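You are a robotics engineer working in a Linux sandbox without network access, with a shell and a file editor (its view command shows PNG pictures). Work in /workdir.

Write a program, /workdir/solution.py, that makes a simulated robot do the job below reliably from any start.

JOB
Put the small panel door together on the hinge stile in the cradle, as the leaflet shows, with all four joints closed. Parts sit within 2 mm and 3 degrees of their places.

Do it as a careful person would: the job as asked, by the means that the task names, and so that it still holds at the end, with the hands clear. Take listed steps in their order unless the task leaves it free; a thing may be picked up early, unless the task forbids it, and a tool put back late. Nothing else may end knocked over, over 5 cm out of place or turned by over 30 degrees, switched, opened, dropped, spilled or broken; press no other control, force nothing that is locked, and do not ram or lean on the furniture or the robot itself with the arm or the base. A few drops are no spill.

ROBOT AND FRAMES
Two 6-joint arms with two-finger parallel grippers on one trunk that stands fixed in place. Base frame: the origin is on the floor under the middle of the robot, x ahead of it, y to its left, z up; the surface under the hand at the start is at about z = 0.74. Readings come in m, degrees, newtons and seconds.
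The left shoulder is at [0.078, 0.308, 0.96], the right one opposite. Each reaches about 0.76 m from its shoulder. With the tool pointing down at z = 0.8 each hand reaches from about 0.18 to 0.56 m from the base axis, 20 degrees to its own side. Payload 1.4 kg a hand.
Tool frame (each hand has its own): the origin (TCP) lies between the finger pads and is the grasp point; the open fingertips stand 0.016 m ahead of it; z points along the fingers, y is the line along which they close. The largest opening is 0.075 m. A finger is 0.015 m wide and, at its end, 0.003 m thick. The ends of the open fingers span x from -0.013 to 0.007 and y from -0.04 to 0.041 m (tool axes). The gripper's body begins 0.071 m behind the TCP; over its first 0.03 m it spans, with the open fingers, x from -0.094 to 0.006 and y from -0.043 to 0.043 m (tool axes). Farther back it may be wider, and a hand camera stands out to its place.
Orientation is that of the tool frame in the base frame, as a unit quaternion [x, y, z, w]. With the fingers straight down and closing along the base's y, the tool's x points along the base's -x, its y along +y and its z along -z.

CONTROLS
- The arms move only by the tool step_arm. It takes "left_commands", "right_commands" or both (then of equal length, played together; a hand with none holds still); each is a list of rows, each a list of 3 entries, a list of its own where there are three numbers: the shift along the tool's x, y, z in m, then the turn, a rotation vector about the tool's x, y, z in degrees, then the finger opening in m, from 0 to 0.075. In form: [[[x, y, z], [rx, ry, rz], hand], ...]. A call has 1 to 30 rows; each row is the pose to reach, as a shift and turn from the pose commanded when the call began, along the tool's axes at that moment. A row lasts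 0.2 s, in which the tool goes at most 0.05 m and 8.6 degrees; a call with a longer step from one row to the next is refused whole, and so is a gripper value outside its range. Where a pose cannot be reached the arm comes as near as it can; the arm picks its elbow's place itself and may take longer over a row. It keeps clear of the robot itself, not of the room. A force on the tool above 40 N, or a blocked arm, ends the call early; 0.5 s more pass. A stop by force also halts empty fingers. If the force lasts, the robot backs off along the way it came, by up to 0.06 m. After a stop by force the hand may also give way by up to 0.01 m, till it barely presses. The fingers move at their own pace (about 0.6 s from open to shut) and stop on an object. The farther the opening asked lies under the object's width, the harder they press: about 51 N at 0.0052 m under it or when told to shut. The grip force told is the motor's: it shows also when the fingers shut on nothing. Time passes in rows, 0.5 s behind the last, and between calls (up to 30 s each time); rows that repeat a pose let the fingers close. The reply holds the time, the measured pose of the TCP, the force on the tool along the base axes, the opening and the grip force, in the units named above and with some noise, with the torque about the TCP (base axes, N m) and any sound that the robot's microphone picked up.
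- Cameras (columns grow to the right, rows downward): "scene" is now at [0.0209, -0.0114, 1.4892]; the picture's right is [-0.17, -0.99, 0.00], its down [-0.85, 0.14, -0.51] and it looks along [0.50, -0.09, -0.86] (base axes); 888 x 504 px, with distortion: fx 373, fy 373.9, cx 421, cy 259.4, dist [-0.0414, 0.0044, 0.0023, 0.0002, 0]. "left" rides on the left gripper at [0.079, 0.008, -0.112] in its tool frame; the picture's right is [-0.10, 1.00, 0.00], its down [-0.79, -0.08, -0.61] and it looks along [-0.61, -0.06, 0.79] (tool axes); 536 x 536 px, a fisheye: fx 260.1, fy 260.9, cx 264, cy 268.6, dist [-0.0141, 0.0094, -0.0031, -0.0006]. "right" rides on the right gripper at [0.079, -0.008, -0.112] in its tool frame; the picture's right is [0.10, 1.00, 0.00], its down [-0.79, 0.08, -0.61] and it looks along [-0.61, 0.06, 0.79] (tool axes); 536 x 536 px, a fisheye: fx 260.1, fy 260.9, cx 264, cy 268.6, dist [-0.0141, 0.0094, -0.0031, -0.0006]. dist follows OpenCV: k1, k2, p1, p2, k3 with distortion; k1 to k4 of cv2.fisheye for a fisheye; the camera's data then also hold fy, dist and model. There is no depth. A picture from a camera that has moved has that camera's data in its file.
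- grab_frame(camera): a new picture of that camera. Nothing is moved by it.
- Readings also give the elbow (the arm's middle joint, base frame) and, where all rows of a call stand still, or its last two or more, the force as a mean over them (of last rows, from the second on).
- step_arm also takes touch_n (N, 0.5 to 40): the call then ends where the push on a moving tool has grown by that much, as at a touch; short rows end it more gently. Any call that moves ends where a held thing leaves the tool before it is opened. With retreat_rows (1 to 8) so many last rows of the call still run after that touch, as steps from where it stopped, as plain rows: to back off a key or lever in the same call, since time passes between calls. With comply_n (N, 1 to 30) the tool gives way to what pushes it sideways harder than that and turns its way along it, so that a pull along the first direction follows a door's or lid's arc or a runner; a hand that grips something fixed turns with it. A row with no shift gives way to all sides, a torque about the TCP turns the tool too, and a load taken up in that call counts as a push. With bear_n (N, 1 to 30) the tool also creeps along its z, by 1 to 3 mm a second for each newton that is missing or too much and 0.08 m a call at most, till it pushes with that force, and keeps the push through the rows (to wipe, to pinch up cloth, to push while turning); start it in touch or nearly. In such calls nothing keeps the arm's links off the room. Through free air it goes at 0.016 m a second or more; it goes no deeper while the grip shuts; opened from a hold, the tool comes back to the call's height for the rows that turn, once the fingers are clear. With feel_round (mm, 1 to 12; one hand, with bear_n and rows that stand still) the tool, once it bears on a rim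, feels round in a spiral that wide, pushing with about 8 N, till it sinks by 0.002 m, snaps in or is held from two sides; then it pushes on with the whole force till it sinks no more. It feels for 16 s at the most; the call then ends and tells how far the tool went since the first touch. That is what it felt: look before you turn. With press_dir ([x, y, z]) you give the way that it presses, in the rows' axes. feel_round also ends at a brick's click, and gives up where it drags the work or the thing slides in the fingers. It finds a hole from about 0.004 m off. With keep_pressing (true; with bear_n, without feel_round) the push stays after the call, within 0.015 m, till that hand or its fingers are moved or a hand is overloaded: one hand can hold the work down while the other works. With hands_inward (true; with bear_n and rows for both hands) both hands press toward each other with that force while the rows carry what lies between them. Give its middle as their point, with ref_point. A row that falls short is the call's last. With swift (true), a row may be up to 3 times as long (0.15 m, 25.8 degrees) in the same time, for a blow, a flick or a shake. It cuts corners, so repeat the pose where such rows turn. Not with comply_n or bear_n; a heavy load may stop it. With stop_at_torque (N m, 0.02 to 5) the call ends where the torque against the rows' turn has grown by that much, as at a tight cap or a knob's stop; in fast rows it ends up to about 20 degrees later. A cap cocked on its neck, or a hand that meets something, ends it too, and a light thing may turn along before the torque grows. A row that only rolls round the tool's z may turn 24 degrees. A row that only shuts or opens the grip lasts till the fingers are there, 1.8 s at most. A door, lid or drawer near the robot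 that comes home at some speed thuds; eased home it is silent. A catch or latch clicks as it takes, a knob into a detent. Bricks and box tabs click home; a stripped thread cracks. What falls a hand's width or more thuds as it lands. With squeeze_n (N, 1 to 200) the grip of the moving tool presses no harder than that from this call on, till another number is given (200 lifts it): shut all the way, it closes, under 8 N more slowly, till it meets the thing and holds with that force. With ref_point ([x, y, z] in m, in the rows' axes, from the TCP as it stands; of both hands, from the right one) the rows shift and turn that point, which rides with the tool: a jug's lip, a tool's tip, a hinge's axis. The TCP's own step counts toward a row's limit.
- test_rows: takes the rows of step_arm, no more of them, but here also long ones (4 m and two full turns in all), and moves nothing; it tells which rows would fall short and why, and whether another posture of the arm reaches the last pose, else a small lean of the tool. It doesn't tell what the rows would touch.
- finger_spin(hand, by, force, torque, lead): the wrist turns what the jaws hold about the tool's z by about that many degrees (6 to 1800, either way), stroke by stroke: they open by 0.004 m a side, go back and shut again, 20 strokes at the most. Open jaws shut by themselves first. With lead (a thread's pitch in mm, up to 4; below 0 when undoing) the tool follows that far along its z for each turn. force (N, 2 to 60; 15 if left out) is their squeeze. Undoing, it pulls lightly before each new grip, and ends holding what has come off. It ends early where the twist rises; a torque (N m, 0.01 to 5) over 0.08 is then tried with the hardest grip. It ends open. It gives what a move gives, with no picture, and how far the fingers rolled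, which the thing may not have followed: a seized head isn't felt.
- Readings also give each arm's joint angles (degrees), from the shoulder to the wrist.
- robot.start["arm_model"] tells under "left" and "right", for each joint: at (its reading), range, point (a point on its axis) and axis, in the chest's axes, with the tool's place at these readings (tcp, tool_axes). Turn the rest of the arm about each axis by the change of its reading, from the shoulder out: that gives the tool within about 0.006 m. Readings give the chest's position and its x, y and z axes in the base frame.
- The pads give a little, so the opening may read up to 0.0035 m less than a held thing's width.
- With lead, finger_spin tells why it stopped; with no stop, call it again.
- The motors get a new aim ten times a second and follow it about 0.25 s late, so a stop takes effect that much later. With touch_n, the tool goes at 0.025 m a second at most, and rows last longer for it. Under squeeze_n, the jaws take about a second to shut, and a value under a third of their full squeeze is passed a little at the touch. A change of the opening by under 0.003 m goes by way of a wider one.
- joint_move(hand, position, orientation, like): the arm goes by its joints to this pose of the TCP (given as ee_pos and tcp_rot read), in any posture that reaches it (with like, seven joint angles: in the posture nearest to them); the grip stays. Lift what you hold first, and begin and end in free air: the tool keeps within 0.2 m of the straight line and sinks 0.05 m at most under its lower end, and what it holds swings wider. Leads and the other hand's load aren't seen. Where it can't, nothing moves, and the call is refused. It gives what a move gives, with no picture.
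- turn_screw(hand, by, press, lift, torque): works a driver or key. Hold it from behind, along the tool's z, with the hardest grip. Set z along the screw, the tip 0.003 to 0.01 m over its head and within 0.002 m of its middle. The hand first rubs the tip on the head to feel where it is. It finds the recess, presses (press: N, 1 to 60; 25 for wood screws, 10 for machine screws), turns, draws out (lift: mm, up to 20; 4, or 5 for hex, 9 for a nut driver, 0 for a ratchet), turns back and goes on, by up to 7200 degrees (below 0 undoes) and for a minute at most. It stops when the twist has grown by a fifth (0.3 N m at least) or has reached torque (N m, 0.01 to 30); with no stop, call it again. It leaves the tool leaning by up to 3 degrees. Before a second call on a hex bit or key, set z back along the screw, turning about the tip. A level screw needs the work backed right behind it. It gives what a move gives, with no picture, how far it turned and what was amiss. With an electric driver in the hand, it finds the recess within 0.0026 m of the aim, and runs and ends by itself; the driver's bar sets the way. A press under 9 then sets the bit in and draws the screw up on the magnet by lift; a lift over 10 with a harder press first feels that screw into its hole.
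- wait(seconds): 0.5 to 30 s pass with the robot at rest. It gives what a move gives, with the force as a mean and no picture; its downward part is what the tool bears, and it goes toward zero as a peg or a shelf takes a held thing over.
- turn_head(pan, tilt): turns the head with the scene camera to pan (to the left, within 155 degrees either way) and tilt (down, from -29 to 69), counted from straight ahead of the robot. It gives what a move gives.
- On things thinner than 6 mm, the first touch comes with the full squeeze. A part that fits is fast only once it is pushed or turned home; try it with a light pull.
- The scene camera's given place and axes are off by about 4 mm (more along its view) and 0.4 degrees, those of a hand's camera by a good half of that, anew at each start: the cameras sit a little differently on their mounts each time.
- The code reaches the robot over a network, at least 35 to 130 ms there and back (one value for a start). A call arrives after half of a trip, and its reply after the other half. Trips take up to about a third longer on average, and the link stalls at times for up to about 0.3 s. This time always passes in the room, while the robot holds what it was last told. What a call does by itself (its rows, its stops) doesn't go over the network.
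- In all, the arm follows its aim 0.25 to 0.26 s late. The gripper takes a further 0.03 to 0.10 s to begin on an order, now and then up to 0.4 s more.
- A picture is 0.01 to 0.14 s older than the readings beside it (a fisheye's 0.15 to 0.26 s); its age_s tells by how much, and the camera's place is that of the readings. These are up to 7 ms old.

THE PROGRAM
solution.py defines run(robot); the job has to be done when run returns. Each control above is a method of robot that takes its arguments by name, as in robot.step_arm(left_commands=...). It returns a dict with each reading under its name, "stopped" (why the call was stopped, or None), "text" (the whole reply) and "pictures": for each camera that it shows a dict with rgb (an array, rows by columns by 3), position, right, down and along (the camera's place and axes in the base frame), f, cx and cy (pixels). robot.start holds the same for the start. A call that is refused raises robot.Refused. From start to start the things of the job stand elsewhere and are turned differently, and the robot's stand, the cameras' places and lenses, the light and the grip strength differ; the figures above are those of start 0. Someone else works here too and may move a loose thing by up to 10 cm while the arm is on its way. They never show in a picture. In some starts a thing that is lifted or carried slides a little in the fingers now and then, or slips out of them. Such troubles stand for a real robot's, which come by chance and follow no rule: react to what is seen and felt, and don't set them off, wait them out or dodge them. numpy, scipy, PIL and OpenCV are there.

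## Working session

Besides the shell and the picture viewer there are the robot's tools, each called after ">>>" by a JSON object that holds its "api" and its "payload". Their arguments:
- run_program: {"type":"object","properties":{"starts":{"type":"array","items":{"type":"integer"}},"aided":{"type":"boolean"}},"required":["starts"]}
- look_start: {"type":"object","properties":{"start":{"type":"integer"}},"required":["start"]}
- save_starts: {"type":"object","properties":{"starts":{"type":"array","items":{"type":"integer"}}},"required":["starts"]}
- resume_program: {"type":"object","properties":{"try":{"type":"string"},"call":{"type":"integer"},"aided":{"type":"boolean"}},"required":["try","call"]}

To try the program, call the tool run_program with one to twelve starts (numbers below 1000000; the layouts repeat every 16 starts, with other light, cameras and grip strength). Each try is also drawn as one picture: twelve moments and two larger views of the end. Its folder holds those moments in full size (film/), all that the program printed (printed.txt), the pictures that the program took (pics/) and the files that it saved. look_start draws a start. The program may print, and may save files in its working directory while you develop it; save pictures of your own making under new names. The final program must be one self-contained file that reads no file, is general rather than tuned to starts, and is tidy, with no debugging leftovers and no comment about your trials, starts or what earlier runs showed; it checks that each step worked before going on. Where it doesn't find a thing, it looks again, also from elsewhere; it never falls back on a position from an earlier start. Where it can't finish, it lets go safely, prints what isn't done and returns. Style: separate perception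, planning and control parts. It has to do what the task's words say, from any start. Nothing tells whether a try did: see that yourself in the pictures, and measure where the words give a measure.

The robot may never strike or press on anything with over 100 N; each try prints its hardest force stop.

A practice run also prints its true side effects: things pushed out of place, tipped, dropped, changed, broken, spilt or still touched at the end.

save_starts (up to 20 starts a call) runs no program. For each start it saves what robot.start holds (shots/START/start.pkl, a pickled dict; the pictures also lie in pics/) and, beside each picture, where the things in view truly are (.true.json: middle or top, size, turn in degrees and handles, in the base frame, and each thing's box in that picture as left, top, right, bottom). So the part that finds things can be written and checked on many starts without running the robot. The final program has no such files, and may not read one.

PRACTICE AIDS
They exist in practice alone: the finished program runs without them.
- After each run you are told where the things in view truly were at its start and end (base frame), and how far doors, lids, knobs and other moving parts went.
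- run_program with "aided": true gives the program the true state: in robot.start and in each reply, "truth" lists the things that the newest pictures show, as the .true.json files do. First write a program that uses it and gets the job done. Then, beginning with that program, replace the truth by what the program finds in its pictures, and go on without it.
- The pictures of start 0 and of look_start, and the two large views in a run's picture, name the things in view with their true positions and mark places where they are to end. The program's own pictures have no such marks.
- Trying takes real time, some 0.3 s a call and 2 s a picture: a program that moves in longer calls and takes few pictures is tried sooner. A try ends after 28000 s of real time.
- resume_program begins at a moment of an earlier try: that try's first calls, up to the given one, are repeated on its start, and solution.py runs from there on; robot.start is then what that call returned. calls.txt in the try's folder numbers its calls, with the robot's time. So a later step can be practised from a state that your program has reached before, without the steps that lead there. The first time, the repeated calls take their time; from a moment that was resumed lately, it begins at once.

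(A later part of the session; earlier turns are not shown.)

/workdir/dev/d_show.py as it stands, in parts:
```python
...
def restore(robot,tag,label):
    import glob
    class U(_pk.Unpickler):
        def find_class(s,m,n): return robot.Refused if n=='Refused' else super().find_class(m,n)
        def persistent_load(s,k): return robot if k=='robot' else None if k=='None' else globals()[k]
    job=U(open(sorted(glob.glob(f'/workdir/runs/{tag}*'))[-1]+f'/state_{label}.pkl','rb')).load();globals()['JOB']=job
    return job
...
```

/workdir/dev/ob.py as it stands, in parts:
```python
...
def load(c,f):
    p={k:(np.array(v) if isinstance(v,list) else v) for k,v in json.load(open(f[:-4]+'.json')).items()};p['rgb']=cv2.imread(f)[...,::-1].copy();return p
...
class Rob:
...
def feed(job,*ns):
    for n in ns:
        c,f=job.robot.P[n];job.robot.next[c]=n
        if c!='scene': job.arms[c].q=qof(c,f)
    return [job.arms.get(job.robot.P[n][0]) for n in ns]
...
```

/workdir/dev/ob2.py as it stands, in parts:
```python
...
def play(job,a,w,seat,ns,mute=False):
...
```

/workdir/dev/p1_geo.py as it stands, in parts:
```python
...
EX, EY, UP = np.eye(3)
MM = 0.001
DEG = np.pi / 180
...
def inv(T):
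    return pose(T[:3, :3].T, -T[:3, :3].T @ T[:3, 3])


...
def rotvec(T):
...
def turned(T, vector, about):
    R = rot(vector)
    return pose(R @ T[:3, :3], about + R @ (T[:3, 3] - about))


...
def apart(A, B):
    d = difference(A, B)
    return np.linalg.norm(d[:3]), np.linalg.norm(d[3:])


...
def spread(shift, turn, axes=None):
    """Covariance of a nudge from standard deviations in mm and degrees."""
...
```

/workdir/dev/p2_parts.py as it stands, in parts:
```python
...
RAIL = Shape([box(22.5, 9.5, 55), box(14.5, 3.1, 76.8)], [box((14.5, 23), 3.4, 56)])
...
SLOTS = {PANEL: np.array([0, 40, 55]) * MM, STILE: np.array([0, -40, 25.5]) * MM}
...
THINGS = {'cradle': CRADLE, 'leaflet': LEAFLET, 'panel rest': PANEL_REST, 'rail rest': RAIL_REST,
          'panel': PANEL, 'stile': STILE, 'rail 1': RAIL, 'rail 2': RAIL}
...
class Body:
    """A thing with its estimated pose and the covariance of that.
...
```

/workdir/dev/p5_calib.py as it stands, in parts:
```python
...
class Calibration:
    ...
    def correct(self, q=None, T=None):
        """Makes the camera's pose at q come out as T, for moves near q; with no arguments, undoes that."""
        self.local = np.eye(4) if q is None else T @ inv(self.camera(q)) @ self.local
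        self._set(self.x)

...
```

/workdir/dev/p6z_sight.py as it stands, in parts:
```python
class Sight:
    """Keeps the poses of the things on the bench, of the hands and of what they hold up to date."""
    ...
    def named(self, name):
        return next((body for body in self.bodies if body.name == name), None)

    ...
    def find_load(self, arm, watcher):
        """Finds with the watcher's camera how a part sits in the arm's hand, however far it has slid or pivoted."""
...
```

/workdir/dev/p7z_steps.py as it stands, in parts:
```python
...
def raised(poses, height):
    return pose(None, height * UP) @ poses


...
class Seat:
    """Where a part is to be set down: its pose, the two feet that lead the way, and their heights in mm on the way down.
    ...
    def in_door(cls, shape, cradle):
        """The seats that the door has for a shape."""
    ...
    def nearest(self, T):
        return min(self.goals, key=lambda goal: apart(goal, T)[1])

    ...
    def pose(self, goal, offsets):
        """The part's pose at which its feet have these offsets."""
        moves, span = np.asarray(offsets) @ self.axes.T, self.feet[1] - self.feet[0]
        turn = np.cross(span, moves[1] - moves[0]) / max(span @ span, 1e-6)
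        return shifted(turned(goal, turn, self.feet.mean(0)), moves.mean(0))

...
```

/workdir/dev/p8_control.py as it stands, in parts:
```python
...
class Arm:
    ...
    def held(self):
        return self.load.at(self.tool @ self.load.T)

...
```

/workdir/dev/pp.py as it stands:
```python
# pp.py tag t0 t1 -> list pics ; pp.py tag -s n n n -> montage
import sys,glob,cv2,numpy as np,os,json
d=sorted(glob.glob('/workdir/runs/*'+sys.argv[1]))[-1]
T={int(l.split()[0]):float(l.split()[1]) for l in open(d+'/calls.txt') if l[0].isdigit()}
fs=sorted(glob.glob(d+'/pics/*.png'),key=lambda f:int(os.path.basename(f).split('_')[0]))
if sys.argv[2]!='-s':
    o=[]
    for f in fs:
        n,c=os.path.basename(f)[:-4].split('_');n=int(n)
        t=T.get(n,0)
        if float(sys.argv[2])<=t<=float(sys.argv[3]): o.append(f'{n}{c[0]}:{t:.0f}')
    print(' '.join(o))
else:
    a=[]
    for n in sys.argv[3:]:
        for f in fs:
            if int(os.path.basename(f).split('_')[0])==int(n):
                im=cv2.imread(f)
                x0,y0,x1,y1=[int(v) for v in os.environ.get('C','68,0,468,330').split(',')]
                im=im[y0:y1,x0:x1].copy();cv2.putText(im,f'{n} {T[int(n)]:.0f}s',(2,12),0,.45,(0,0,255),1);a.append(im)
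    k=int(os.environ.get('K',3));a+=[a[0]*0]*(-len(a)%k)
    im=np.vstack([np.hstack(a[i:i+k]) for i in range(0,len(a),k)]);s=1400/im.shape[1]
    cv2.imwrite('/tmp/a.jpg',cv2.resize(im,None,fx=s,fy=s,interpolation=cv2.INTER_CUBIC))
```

>>> {"api": "run_program", "payload": {"starts": [6004,6012,6020,6028,6036,6044,6009,6003,6001,6007,6000,6010], "aided": false}}

```text
start 6004: the program ran to its end; ended at 1232 s after 527 calls; force stops 1, the hardest at 40 N; side effects: none; picture: runs/052_start6004/film.png
truly, at the start (base frame, m): door rail middle [0.68, -0.057, 0.749], turned -164.0 degrees; door rail middle [0.556, 0.144, 0.749], turned -101.0 degrees; plywood panel middle [0.516, -0.326, 0.81], turned -14.0 degrees; plain stile middle [0.496, -0.403, 0.78], turned -14.0 degrees; panel rest middle [0.506, -0.364, 0.755], turned -14.0 degrees; rail rest middle [0.54, 0.23, 0.755], turned -90.0 degrees; hinge stile middle [0.55, -0.06, 0.774], turned -90.0 degrees
truly, at the end (base frame, m): door rail middle [0.55, 0.057, 0.852], turned -90.0 degrees; door rail middle [0.55, -0.178, 0.852], turned 90.0 degrees; plywood panel middle [0.55, -0.061, 0.851], turned -90.0 degrees; plain stile middle [0.55, -0.061, 0.929], turned 90.0 degrees; panel rest middle [0.506, -0.362, 0.755], turned -16.0 degrees
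Setback: the left arm was stopped: stopped in row 3 (left hand): the force on the tool passed its limit at 40 N (the readings are from after the stop); the commanded pose is now the measured one.
Setback: the left arm cannot reach.
Setback: the rail 1 does not slide.
Setback: the panel is not where it was put.
The door is together and its joints are closed.

start 6012: the program ran to its end; ended at 1025 s after 463 calls; force stops 0; side effects: none; picture: runs/052_start6012/film.png
truly, at the start (base frame, m): door rail middle [0.46, 0.025, 0.749], turned 152.0 degrees; door rail middle [0.67, -0.09, 0.774], turned 99.0 degrees; plywood panel middle [0.51, -0.36, 0.81], turned 28.0 degrees; plain stile middle [0.548, -0.43, 0.78], turned 28.0 degrees; rail rest middle [0.59, 0.23, 0.755], turned -90.0 degrees; panel rest middle [0.529, -0.395, 0.755], turned 28.0 degrees
truly, at the end (base frame, m): door rail middle [0.6, 0.058, 0.852], turned -90.0 degrees; door rail middle [0.6, -0.177, 0.852], turned 90.0 degrees; plywood panel middle [0.6, -0.059, 0.851], turned -90.0 degrees; plain stile middle [0.6, -0.06, 0.929], turned 90.0 degrees; panel rest middle [0.528, -0.394, 0.755], turned 28.0 degrees
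Setback: the groove of the rail 2 faces the wrong way.
The door is together and its joints are closed.

start 6020: the program ran to its end; ended at 930 s after 395 calls; force stops 0; side effects: none; picture: runs/052_start6020/film.png
truly, at the start (base frame, m): door rail middle [0.68, -0.057, 0.749], turned -164.0 degrees; door rail middle [0.556, 0.144, 0.749], turned -101.0 degrees; plywood panel middle [0.516, -0.326, 0.81], turned -14.0 degrees; plain stile middle [0.496, -0.403, 0.78], turned -14.0 degrees; rail rest middle [0.54, 0.23, 0.755], turned -90.0 degrees; panel rest middle [0.506, -0.364, 0.755], turned -14.0 degrees
truly, at the end (base frame, m): door rail middle [0.55, -0.178, 0.852], turned 90.0 degrees; door rail middle [0.55, 0.057, 0.852], turned -90.0 degrees; plywood panel middle [0.55, -0.061, 0.851], turned -90.0 degrees; plain stile middle [0.55, -0.061, 0.929], turned 90.0 degrees; panel rest middle [0.506, -0.364, 0.755], turned -15.0 degrees
The door is together and its joints are closed.

start 6028: the program ran to its end; ended at 1097 s after 463 calls; force stops 0; side effects: none; picture: runs/052_start6028/film.png
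truly, at the start (base frame, m): door rail middle [0.46, 0.025, 0.749], turned 152.0 degrees; door rail middle [0.67, -0.09, 0.774], turned 99.0 degrees; plywood panel middle [0.51, -0.359, 0.81], turned 28.0 degrees; plain stile middle [0.548, -0.43, 0.78], turned 28.0 degrees; panel rest middle [0.529, -0.395, 0.755], turned 28.0 degrees; rail rest middle [0.59, 0.23, 0.755], turned -90.0 degrees; hinge stile middle [0.6, -0.06, 0.774], turned -90.0 degrees
truly, at the end (base frame, m): door rail middle [0.6, -0.178, 0.852], turned 90.0 degrees; door rail middle [0.6, 0.057, 0.852], turned -90.0 degrees; plywood panel middle [0.6, -0.062, 0.851], turned 90.0 degrees; plain stile middle [0.6, -0.061, 0.929], turned 90.0 degrees; panel rest middle [0.529, -0.394, 0.755], turned 28.0 degrees
Setback: the rail 1 is not where it was.
The door is together and its joints are closed.

start 6036: the program ran to its end; ended at 1359 s after 564 calls; force stops 0; side effects: none; picture: runs/052_start6036/film.png
truly, at the start (base frame, m): door rail middle [0.68, -0.057, 0.749], turned -164.0 degrees; door rail middle [0.556, 0.144, 0.749], turned -101.0 degrees; plywood panel middle [0.516, -0.326, 0.81], turned -14.0 degrees; plain stile middle [0.496, -0.403, 0.78], turned -14.0 degrees; hinge stile middle [0.55, -0.06, 0.774], turned -90.0 degrees; rail rest middle [0.54, 0.23, 0.755], turned -90.0 degrees; panel rest middle [0.506, -0.364, 0.755], turned -14.0 degrees
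truly, at the end (base frame, m): door rail middle [0.55, 0.057, 0.852], turned -90.0 degrees; door rail middle [0.55, -0.178, 0.852], turned 90.0 degrees; plywood panel middle [0.55, -0.061, 0.851], turned -90.0 degrees; plain stile middle [0.55, -0.061, 0.929], turned 90.0 degrees; panel rest middle [0.506, -0.364, 0.755], turned -15.0 degrees
Setback: the rail 1 has slipped out of the left hand.
Setback: the left arm cannot reach.
The door is together and its joints are closed.

start 6044: the program ran to its end; ended at 1009 s after 458 calls; force stops 0; side effects: none; picture: runs/052_start6044/film.png
truly, at the start (base frame, m): door rail middle [0.46, 0.025, 0.749], turned 152.0 degrees; door rail middle [0.67, -0.09, 0.774], turned 99.0 degrees; plywood panel middle [0.51, -0.36, 0.81], turned 28.0 degrees; plain stile middle [0.548, -0.43, 0.78], turned 28.0 degrees; rail rest middle [0.59, 0.23, 0.755], turned -90.0 degrees; panel rest middle [0.529, -0.395, 0.755], turned 28.0 degrees
truly, at the end (base frame, m): door rail middle [0.6, -0.178, 0.852], turned 90.0 degrees; door rail middle [0.6, 0.057, 0.852], turned -90.0 degrees; plywood panel middle [0.6, -0.06, 0.851], turned -90.0 degrees; plain stile middle [0.6, -0.061, 0.929], turned 90.0 degrees; panel rest middle [0.528, -0.394, 0.755], turned 28.0 degrees
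The door is together and its joints are closed.

start 6009: the program ran to its end; ended at 1913 s after 1038 calls; force stops 0; side effects: none; picture: runs/052_start6009/film.png
truly, at the start (base frame, m): door rail middle [0.732, 0.352, 0.749], turned -160.0 degrees; door rail middle [0.445, 0.149, 0.749], turned 15.0 degrees; plywood panel middle [0.466, -0.186, 0.81], turned 5.0 degrees; plain stile middle [0.473, -0.266, 0.78], turned 5.0 degrees; rail rest middle [0.473, 0.313, 0.755], turned -78.0 degrees; panel rest middle [0.47, -0.226, 0.755], turned 5.0 degrees
truly, at the end (base frame, m): door rail middle [0.428, 0.341, 0.771], turned -170.0 degrees; door rail middle [0.445, 0.149, 0.749], turned 15.0 degrees; plywood panel middle [0.466, -0.186, 0.81], turned 5.0 degrees; plain stile middle [0.473, -0.266, 0.78], turned 5.0 degrees; rail rest middle [0.505, 0.289, 0.755], turned -76.0 degrees; hinge stile middle [0.55, 0.04, 0.774], turned -90.0 degrees; panel rest middle [0.47, -0.226, 0.755], turned 5.0 degrees
Setback: the rail 2 is not where it was.
Setback: the left arm was stopped: stopped in row 25 (left hand): the held thing left the tool; the commanded pose is now the measured one.
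Setback: the rail 2 does not go in.
Setback: the rail 2 does not go in.
Setback: cannot find the rail rest.
Setback: cannot find the rail rest.
Setback: cannot find the rail rest.
Setback: cannot find the rail rest.
Setback: cannot find the rail rest.
Setback: cannot find the rail rest.
Setback: cannot find the rail rest.
Setback: cannot find the rail rest.
Setback: cannot find the rail rest.
Setback: cannot find the rail rest.
Setback: cannot find the rail rest.
Setback: cannot find the rail rest.
Setback: cannot find the rail rest.
Setback: cannot find the rail rest.
Setback: cannot find the rail rest.
Setback: cannot find the rail rest.
Setback: cannot find the rail rest.
Setback: cannot find the rail rest.
Setback: cannot find the rail rest.
Setback: cannot find the rail rest.
Setback: cannot find the rail rest.
Setback: cannot find the rail rest.
The door is not finished; not in place: rail 1, rail 2, panel, stile.

start 6003: the program ran to its end; ended at 845 s after 403 calls; force stops 0; side effects: none; picture: runs/052_start6003/film.png
truly, at the start (base frame, m): door rail middle [0.444, 0.265, 0.749], turned 42.0 degrees; door rail middle [0.618, 0.142, 0.817], turned 143.0 degrees; plywood panel middle [0.482, -0.287, 0.81], turned 7.0 degrees; plain stile middle [0.493, -0.366, 0.78], turned 7.0 degrees; panel rest middle [0.488, -0.326, 0.755], turned 7.0 degrees; hinge stile middle [0.55, -0.01, 0.774], turned -90.0 degrees; rail rest middle [0.577, 0.269, 0.755], turned -91.0 degrees
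truly, at the end (base frame, m): door rail middle [0.55, -0.127, 0.852], turned 90.0 degrees; door rail middle [0.55, 0.108, 0.852], turned -90.0 degrees; plywood panel middle [0.55, -0.009, 0.851], turned 90.0 degrees; plain stile middle [0.55, -0.01, 0.929], turned 90.0 degrees; panel rest middle [0.488, -0.325, 0.755], turned 7.0 degrees
The door is together and its joints are closed.

start 6001: the program ran to its end; ended at 789 s after 366 calls; force stops 0; side effects: none; picture: runs/052_start6001/film.png
truly, at the start (base frame, m): door rail middle [0.545, 0.22, 0.782], turned -16.0 degrees; door rail middle [0.438, 0.007, 0.749], turned -20.0 degrees; plywood panel middle [0.544, -0.199, 0.81], turned -6.0 degrees; plain stile middle [0.535, -0.278, 0.78], turned -6.0 degrees; rail rest middle [0.54, 0.33, 0.755], turned -90.0 degrees; panel rest middle [0.54, -0.238, 0.755], turned -6.0 degrees
truly, at the end (base frame, m): door rail middle [0.55, 0.157, 0.852], turned -90.0 degrees; door rail middle [0.549, -0.078, 0.852], turned 90.0 degrees; plywood panel middle [0.55, 0.039, 0.851], turned 90.0 degrees; plain stile middle [0.549, 0.039, 0.929], turned 90.0 degrees
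Setback: the stile is not as it should be in the hand.
The door is together and its joints are closed.

start 6007: the program ran to its end; ended at 717 s after 326 calls; force stops 0; side effects: none; picture: runs/052_start6007/film.png
truly, at the start (base frame, m): door rail middle [0.382, 0.115, 0.749], turned 53.0 degrees; door rail middle [0.661, 0.22, 0.749], turned 169.0 degrees; plywood panel middle [0.453, -0.293, 0.81], turned -24.0 degrees; plain stile middle [0.421, -0.367, 0.78], turned -24.0 degrees; hinge stile middle [0.5, -0.06, 0.774], turned -90.0 degrees; panel rest middle [0.437, -0.33, 0.755], turned -24.0 degrees; rail rest middle [0.49, 0.23, 0.755], turned -90.0 degrees
truly, at the end (base frame, m): door rail middle [0.5, -0.178, 0.852], turned 90.0 degrees; door rail middle [0.5, 0.057, 0.852], turned -90.0 degrees; plywood panel middle [0.5, -0.062, 0.851], turned 90.0 degrees; plain stile middle [0.5, -0.061, 0.929], turned 90.0 degrees; panel rest middle [0.436, -0.331, 0.755], turned -23.0 degrees
Setback: the rail 2 has slipped out of the left hand.
The door is together and its joints are closed.

start 6000: the program ran to its end; ended at 745 s after 336 calls; force stops 0; side effects: none; picture: runs/052_start6000/film.png
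truly, at the start (base frame, m): door rail middle [0.655, 0.076, 0.749], turned 155.0 degrees; door rail middle [0.364, 0.401, 0.749], turned 28.0 degrees; plywood panel middle [0.542, -0.384, 0.81], turned -14.0 degrees; plain stile middle [0.523, -0.462, 0.78], turned -14.0 degrees; rail rest middle [0.471, 0.221, 0.755], turned -114.0 degrees; hinge stile middle [0.5, -0.11, 0.774], turned -90.0 degrees; panel rest middle [0.533, -0.423, 0.755], turned -14.0 degrees
truly, at the end (base frame, m): door rail middle [0.5, 0.007, 0.852], turned -90.0 degrees; door rail middle [0.5, -0.228, 0.852], turned 90.0 degrees; plywood panel middle [0.5, -0.111, 0.851], turned 90.0 degrees; plain stile middle [0.5, -0.11, 0.929], turned 90.0 degrees; panel rest middle [0.533, -0.423, 0.755], turned -14.0 degrees; rail rest middle [0.471, 0.221, 0.755], turned -114.0 degrees
The door is together and its joints are closed.

start 6010: the program ran to its end; ended at 719 s after 310 calls; force stops 0; side effects: none; picture: runs/052_start6010/film.png
truly, at the start (base frame, m): door rail middle [0.604, 0.14, 0.762], turned 67.0 degrees; door rail middle [0.373, -0.05, 0.749], turned -128.0 degrees; plywood panel middle [0.522, -0.281, 0.81], turned -22.0 degrees; plain stile middle [0.492, -0.355, 0.78], turned -22.0 degrees; hinge stile middle [0.5, -0.01, 0.774], turned -90.0 degrees; panel rest middle [0.507, -0.318, 0.755], turned -22.0 degrees; rail rest middle [0.534, 0.3, 0.755], turned -87.0 degrees
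truly, at the end (base frame, m): door rail middle [0.5, -0.127, 0.852], turned 90.0 degrees; door rail middle [0.5, 0.108, 0.852], turned -90.0 degrees; plywood panel middle [0.5, -0.009, 0.851], turned 90.0 degrees; plain stile middle [0.5, -0.009, 0.929], turned 90.0 degrees; panel rest middle [0.507, -0.318, 0.755], turned -22.0 degrees
The door is together and its joints are closed.
```

View /workdir/runs/052_start6009/film.png

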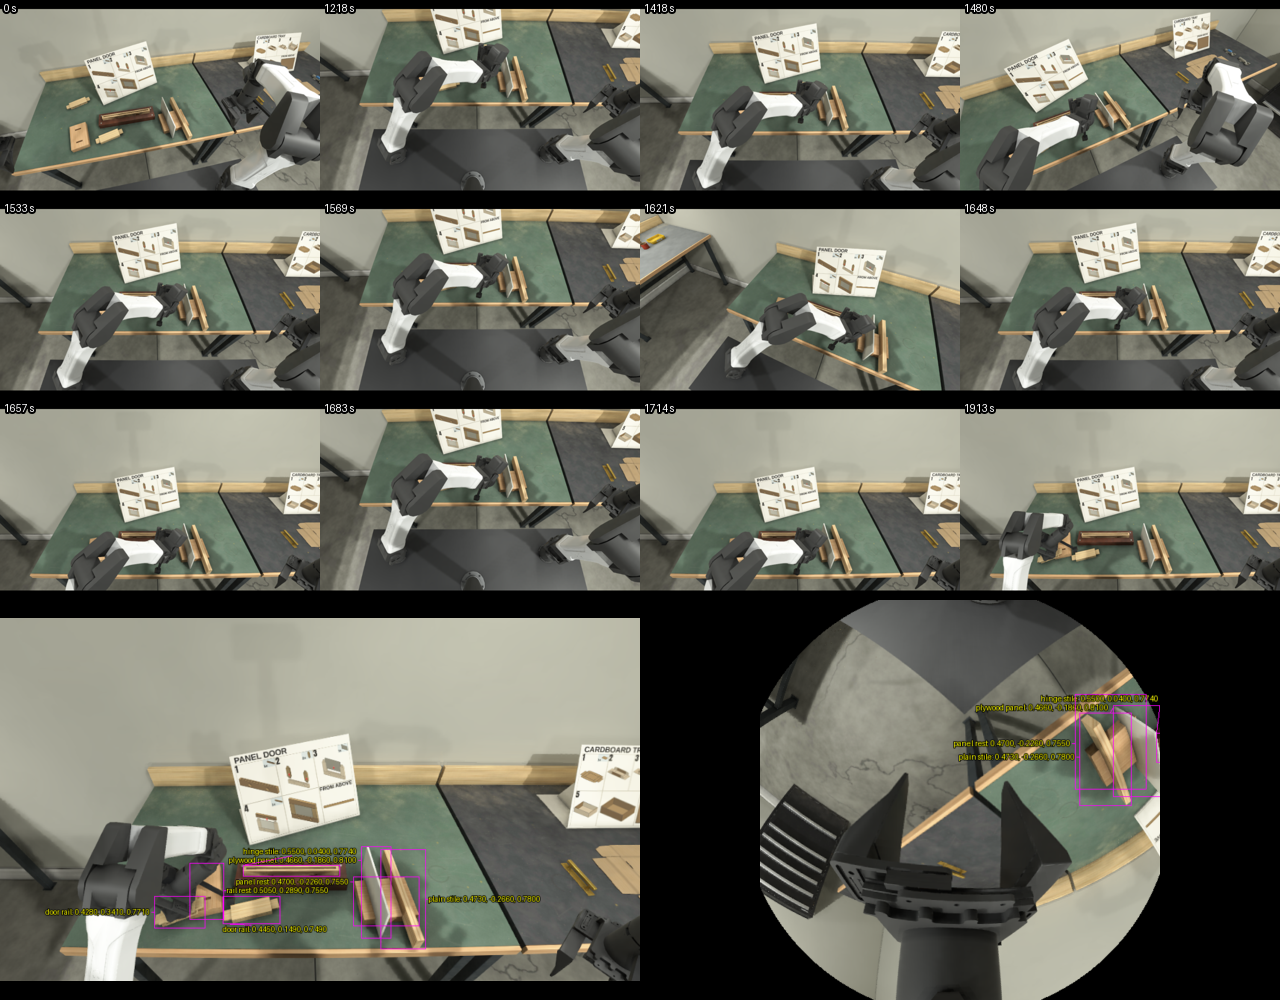

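```bash
cd /workdir/dev; python pp.py 052_start6009 60 800 | tr ' ' '\n' | sed 's/:.*//' | tr '\n' ' '; echo; grep joint_move ../runs/052_start6009/calls.txt | head -12 | awk '{printf "%s:%s ",$1,$2}'; echo; grep joint_move ../runs/052_start6004/calls.txt | awk '{printf "%s:%s ",$1,$2}'; python pp.py 052_start6004 0 60
```

```text
26l 30l 34l 38l 45r 55l 62s 66l 70l 73l 80l 82l 100s 103l 107l 113l 122l 124s 129l 132l 135l 141l 149l 150r 153l 154r 156l 157r 161l 162r 165l 166r 168l 169r 173l 174r 177l 178r 182l 183r 185l 186r 189l 190r 194l 195r 197l 198r 201l 202r 206l 207r 210l 211r 213l 214r 217l 218r 221l 222r 224l 225r 227l 228r 231l 232r 236l 237r 239l 240r 243l 244r 247l 248r 252l 253r 255l 256r 259l 260r 263l 264r 267l 268r 271l 272r 274l 275r 278l 279r 283l 284r 286l 287r 290l 291r 294l 295r 298l 299r 302l 303r 306l 307r 310l 311r 313l 314r 318l 319r 322l 323r 326l 327r 329l 330r 334l 335r 337l 338r 345l 346r 347l 348r 350s 352s 358l 359r 362l 363r 
1:0.8 3:3.7 42:115.5 44:118.1 73:198.8 75:202.0 297:669.1 299:671.8 509:1073.3 511:1075.9 530:1103.8 532:1106.5 
1:0.8 3:3.5 49:131.1 51:134.9 139:387.1 141:392.6 163:455.4 165:458.0 443:1060.2 445:1063.0 0s:0 0l:0 0r:0 7s:18 12r:28 16r:34 20r:50 529r:0 530l:0 532r:0 533l:0 535r:0 536l:0 538r:0 539l:0 542r:0 543l:0 545r:0 546l:0 548r:0 549l:0 552r:0 553l:0 556r:0 557l:0 559r:0 560l:0 564r:0 565l:0 569r:0 570l:0 573s:0 576r:0
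```

```bash
cd /workdir/dev; C=150,60,600,330 K=4 python pp.py 052_start6009 -s 7 62 100 124; cp /tmp/a.jpg /tmp/b.jpg; K=4 python pp.py 052_start6009 -s 73 80 82 122 149 150 168 169 224 225 345 346; python -c "
import cv2,numpy as np
cv2.imwrite('/tmp/a.jpg',np.vstack([cv2.imread('/tmp/b.jpg'),cv2.imread('/tmp/a.jpg')]))"; sed -n 36,100p ../runs/052_start6009/calls.txt | awk '{printf "%s:%d%s ",$1,$2,substr($4,1,1)}'
```

```text
36:101s 37:103s 38:108s 39:111s 40:114s 41:114g 42:115j 43:117s 44:118j 45:120s 46:124s 47:124g 48:132s 49:135s 50:135g 51:138s 52:141s 53:142g 54:145s 55:148s 56:149g 57:159s 58:163s 59:166s 60:169s 61:169g 62:173s 63:173g 64:176s 65:179s 66:181s 67:184s 68:186s 69:189s 70:191s 71:196s 72:198s 73:198j 74:201s 75:202j 76:203s 77:208s 78:208g 79:214s 80:217s 81:217g 82:223s 83:226s 84:226g 85:236s 86:240s 87:243s 88:246s 89:246g 90:249s 91:252s 92:254s 93:261s 94:265s 95:267s 96:267g 97:271s 98:272g 99:274s 100:277s 
```

View /tmp/a.jpg

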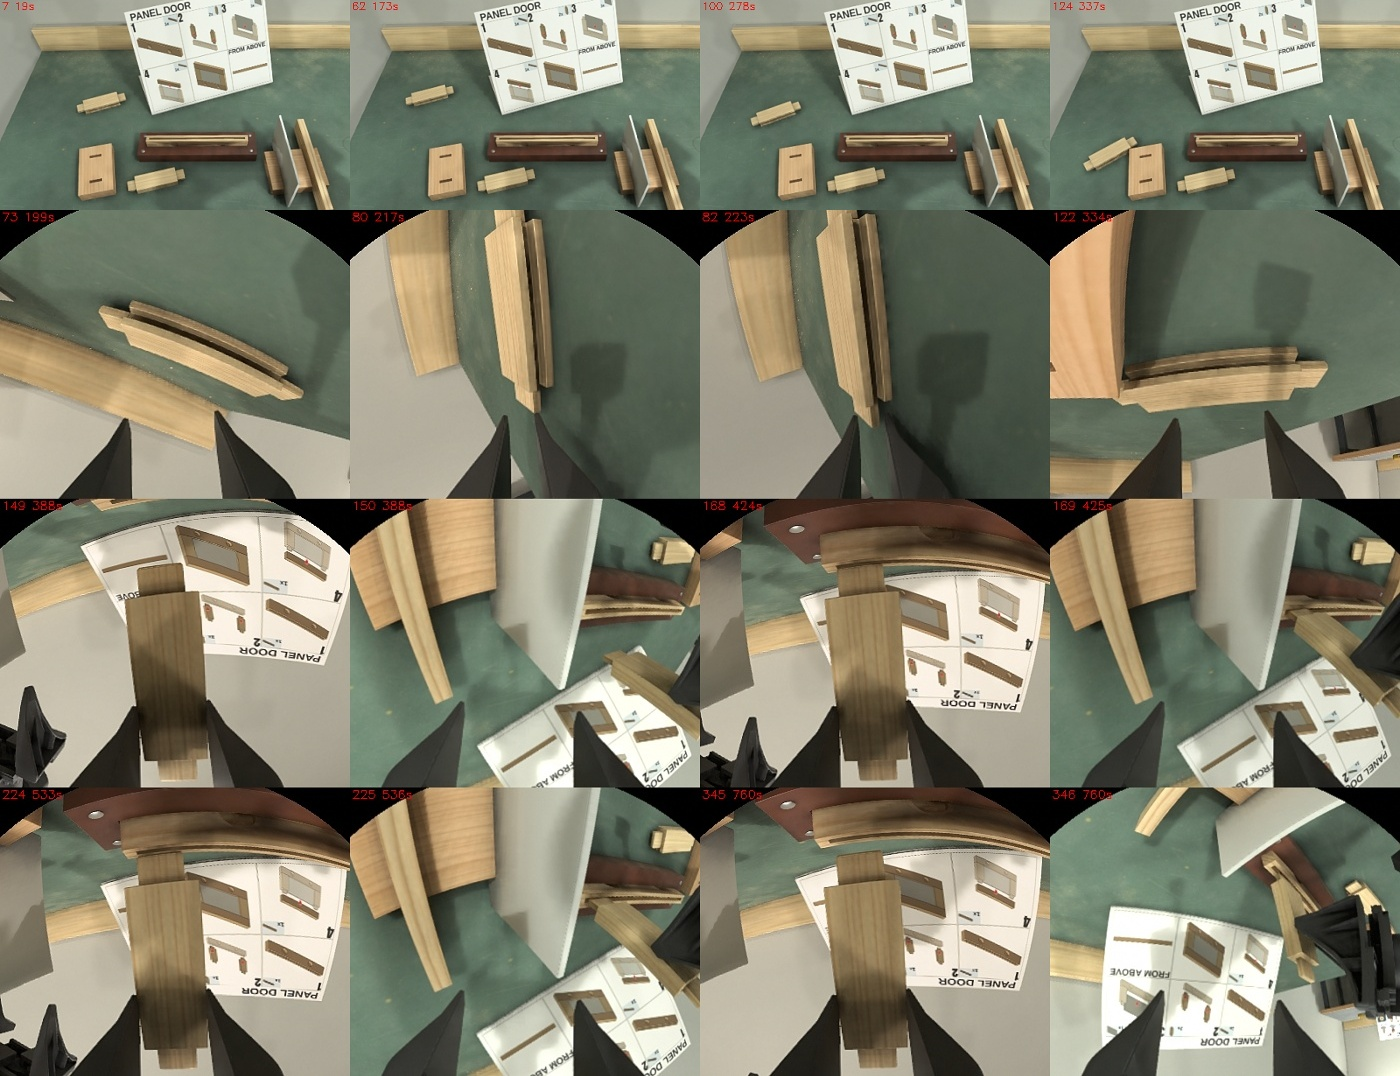

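```bash
cd /workdir/dev; export OMP_NUM_THREADS=1; python ob.py 052_start6009 142 >/dev/null; cat > ob3.py <<'E'
from ob2 import *
np.set_printoptions(precision=1);dv.note=lambda *a:None
if os.environ.get('OLD'): Sight._square_up=staticmethod(lambda l:None)
tag='052_start6009';r=Rob(tag);job=restore(r,tag,'ob');dv.JOB=job;S=job.sight;C=S.named('cradle').T
for nm in ('stile','panel'): S.bodies.append(Body(nm,THINGS[nm],S.named('panel rest').T@pose(None,SLOTS[THINGS[nm]]),spread(1.5,1)))
S.bodies.append(Body('rail 1',RAIL,C,spread(1,1)));S.bodies.pop()
a,w=feed(job,156,157);a.width=.044;w.width=.075
a.calibration.correct();w.calibration.correct()
seat=min(Seat.in_door(RAIL,C),key=lambda s:apart(s.home,a.tool)[0])
L=inv(a.tool)@raised(seat.home,.028);y=np.sign(L[1,0])*EY;L=turned(L,np.cross(L[:3,0],y),0*UP);L[1,3]=0
a.load=Body('rail 2',RAIL,L,spread(3,3));a.girth=.045
feed(job,156,157);S.find_load(a,w)
for n in (149,153,156,161,165,168,173,177,182,185,189):
    play(job,a,w,seat,[n]);L=a.load.T;k=np.abs(L[1,:3]).argmax();m=L[:3,k]*np.sign(L[1,k]);print('    lean',np.array([m[2]/DEG,-m[0]/DEG,(L[:3,3]-[0,0,.008])@m/MM]),'tilt',rotvec(inv(seat.nearest(a.held.T))@a.held.T)/DEG)
E
rm -f /tmp/fit*.jpg; OLD=1 python ob3.py > /tmp/o1 2>&1 & SNAP=1 python ob3.py > /tmp/o2 2>&1; wait; for f in /tmp/o1 /tmp/o2; do cat $f | sed 's/  */ /g' | paste - - ; echo; done
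```

```text
149 feet [-3 36 61 -3 36 61] jump [-0.2 -0.7 0. 0.1 0.3 0.4] [-0.1 -0.9 -0.3 0.2 0. -0. ] lm (33, 57) (318, 490) held 0.67/140 0.60/95 	 lean [-3.1 -0.3 -0.1] tilt [-14.2 -1.1 3.3]
153 feet [ 0 -1 24 0 -1 24] jump [-0.2 0.2 -0.2 -0.1 -0.2 -0.3] [ 0.1 0.8 0.5 -0.1 -0. 0. ] lm (225, 338) (278, 442) held 0.59/139 0.61/103 	 lean [-3.3 -0.3 -0.2] tilt [ 0.6 -0.3 1.8]
156 feet [ 1 1 20 1 1 20] jump [-0.3 0.6 0.1 -0. -0.1 -0.1] [-0.1 0.3 -0. -0.1 -0. -0. ] lm (217, 344) (260, 414) held 0.58/129 0.60/97 	 lean [-3.4 -0.3 -0.2] tilt [-0. 0.2 2.8]
161 feet [ 1 1 20 1 1 20] jump [-0.5 0.6 0.3 0. -0. 0.1] [ 0. -0. -0. 0. 0. -0.] lm (217, 344) (259, 411) held 0.58/129 0.64/90 	 lean [-3.3 -0.3 -0.2] tilt [-0.3 -0. 3. ]
165 feet [ 2 1 21 2 1 21] jump [ 0.2 -0.3 -0.1 -0. 0. -0. ] [-0.1 0. 0. -0. 0. 0. ] lm (217, 341) (270, 424) held 0.58/130 0.61/101 	 lean [-3.2 -0.3 -0.1] tilt [-0.2 0.3 3. ]
168 feet [ 0 -1 24 0 -1 24] jump [ 0.5 -1. -0.1 -0. 0. 0. ] [ 0.1 -0.3 0.2 0.1 -0. -0. ] lm (218, 333) (277, 438) held 0.58/139 0.60/102 	 lean [-3.2 -0.3 -0.2] tilt [ 0.1 -0.4 2.9]
173 feet [ 0 1 20 0 1 20] jump [-0.3 0.6 0.1 0. 0. -0.2] [-0.1 0.3 0. -0.1 -0. 0. ] lm (220, 346) (263, 414) held 0.59/127 0.61/91 	 lean [-3.3 -0.3 -0.2] tilt [-0. -0.1 2.8]
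177 feet [ 1 1 20 1 1 20] jump [-0.2 0.5 -0.4 -0. -0. 0.1] [-0.1 0.1 -0.1 -0. -0. -0. ] lm (221, 345) (262, 415) held 0.59/127 0.62/91 	 lean [-3.3 -0.3 -0.2] tilt [-0.1 -0. 2.9]
182 feet [ 2 1 20 2 1 20] jump [-0. -0.2 0.4 -0. -0. -0.1] [ 0. -0.1 0.1 0. 0. 0. ] lm (217, 340) (263, 416) held 0.59/129 0.63/92 	 lean [-3.2 -0.4 -0.1] tilt [-0.5 0.3 2.9]
185 feet [ 2 2 20 2 2 20] jump [ 0.6 0. -1.1 0.2 -0.2 -0.1] [-0.2 0.8 -0.2 -0.1 -0.1 0.1] lm (200, 346) (248, 415) held 0.58/127 0.62/91 	 lean [-3.4 -0.4 -0.1] tilt [-0.7 0.1 3.3]
189 feet [ 2 2 20 2 2 20] jump [ 0.3 -0.3 -0.1 0.1 0. -0.1] [ 0. 0.2 -0.1 0. -0. 0.1] lm (204, 346) (248, 414) held 0.58/129 0.61/93 	 lean [-3.5 -0.4 -0.2] tilt [-0.7 0.2 3.3]

149 feet [-4 35 61 -4 35 61] jump [ 1.2 -1.5 0.6 0.1 0.4 1. ] [-0.5 -1.1 -0.3 0.3 0. -0. ] lm (34, 57) (319, 492) held 0.64/128 0.59/101 	 lean [-0.5 0.3 0.3] tilt [-14.3 -1.6 1.4]
153 feet [ 0 -1 24 0 -1 24] jump [-0.8 0.6 -0.7 -0.1 -0.2 -0.7] [ 0.3 0.7 0.5 -0.1 -0. 0. ] lm (221, 337) (278, 442) held 0.55/129 0.53/102 	 lean [-0.4 0.3 0.4] tilt [ 0.4 -0.3 -0.7]
156 feet [ 2 2 20 2 2 20] jump [-0.5 0.8 0.1 -0. -0.1 -0.2] [-0. 0.4 -0. -0.1 -0. -0. ] lm (216, 344) (263, 417) held 0.55/120 0.49/97 	 lean [-0.4 0.3 0.4] tilt [-0.2 0.2 0.1]
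161 feet [ 2 1 20 2 1 20] jump [-0.4 0.7 0.3 0. 0. 0.1] [-0. 0. -0.1 0. 0. -0. ] lm (215, 345) (261, 414) held 0.55/120 0.52/93 	 lean [-0.4 0.3 0.4] tilt [-0.4 -0.1 0.3]
165 feet [ 2 2 21 2 2 21] jump [ 0.3 -0.3 -0.2 0. 0. -0. ] [-0.1 0. 0. -0. 0. 0. ] lm (217, 343) (269, 424) held 0.54/120 0.52/101 	 lean [-0.4 0.3 0.4] tilt [-0.4 0.2 0.5]
168 feet [ 0 0 24 0 0 24] jump [ 0.7 -1.1 -0.1 -0. 0. 0.1] [ 0.1 -0.3 0.2 0.1 -0. 0. ] lm (217, 336) (277, 440) held 0.55/128 0.53/102 	 lean [-0.4 0.3 0.4] tilt [-0.1 -0.5 0.4]
173 feet [ 0 1 20 0 1 20] jump [-0.4 0.7 0.1 -0. -0. -0.2] [-0.2 0.3 -0. -0.1 -0. -0. ] lm (218, 344) (265, 416) held 0.55/119 0.51/94 	 lean [-0.4 0.3 0.4] tilt [-0.2 -0.1 0.2]
177 feet [ 1 1 20 1 1 20] jump [-0.2 0.5 -0.4 -0. -0. 0.1] [-0. 0. -0.1 -0. -0. -0. ] lm (220, 346) (264, 417) held 0.55/119 0.52/93 	 lean [-0.4 0.3 0.4] tilt [-0.3 -0. 0.3]
182 feet [ 2 1 20 2 1 20] jump [ 0.1 -0.2 0.4 -0. 0. -0. ] [-0.1 -0.1 0.1 0. 0. 0. ] lm (216, 339) (265, 418) held 0.55/119 0.53/92 	 lean [-0.4 0.3 0.4] tilt [-0.6 0.2 0.4]
185 feet [ 2 2 20 2 2 20] jump [ 0.6 -0.1 -1. 0.3 -0.1 -0.1] [-0.1 0.4 -0.2 -0. -0.1 0.1] lm (200, 347) (250, 417) held 0.53/119 0.52/92 	 lean [-0.3 0.3 0.5] tilt [-0.9 0. 0.6]
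189 feet [ 2 3 20 2 3 20] jump [ 0.3 -0.3 -0.1 0. 0. -0.1] [ 0.1 0.2 -0.1 0. -0. 0. ] lm (203, 347) (251, 418) held 0.54/119 0.50/93 	 lean [-0.3 0.3 0.5] tilt [-0.9 0.2 0.5]
```

```bash
cd /workdir/dev; ls; wc -l p*.py; grep -n "_square_up\|def take_stock\|def loads" p6z_sight.py
```

```text
bak
bench.py
build.sh
col.py
d_log.py
d_show.py
dbgflat.py
doortest.py
dragstat.py
dv.py
e.py
e1.py
e10.py
e11.py
e12.py
e13.py
e14.py
e2.py
e3.py
e4.py
e5.py
e6.py
e7.py
e8.py
e9.py
ed.py
edge.py
farsim.py
findtest.py
fits.py
flatmap.py
flattest.py
geo.py
heldtest.py
kin0.py
layouts.pkl
lean.py
lgtest.py
mklay.py
mont.py
n.sh
ob.py
ob2.py
ob3.py
outtest.py
ov.py
p1_geo.py
p2_parts.py
p3_robot.py
p4_vision.py
p5_calib.py
p6_survey.py
p6z_sight.py
p7_plan.py
p7z_steps.py
p8_control.py
p8z_hands.py
p9_job.py
panstat.py
pantest.py
pics.py
plantest.py
pp.py
probe.py
pushtest.py
q2.py
q3.py
q4.py
q5.py
replay.py
rp2.py
rp3.py
rp4.py
s10.py
s292.py
s292b.py
short.py
slidetest.py
slips.py
sliptest.py
sq.py
stiletest.py
surveytest.py
t.py
t2.py
trk.py
tuglog.py
tugtest.py
v.py
vis0.py
why.py
x_go.py
x_tug.py
x_turn.py
   121 p1_geo.py
   197 p2_parts.py
   125 p3_robot.py
   320 p4_vision.py
    78 p5_calib.py
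   237 p6_survey.py
   180 p6z_sight.py
   171 p7_plan.py
   557 p7z_steps.py
   121 p8_control.py
   388 p8z_hands.py
   241 p9_job.py
    19 panstat.py
    10 pantest.py
    17 pics.py
    21 plantest.py
    23 pp.py
    60 probe.py
    14 pushtest.py
  2900 total
35:    def loads(self):
73:    def take_stock(self, views):
101:    def _square_up(load):
140:                self._square_up(view.arm.load)
```

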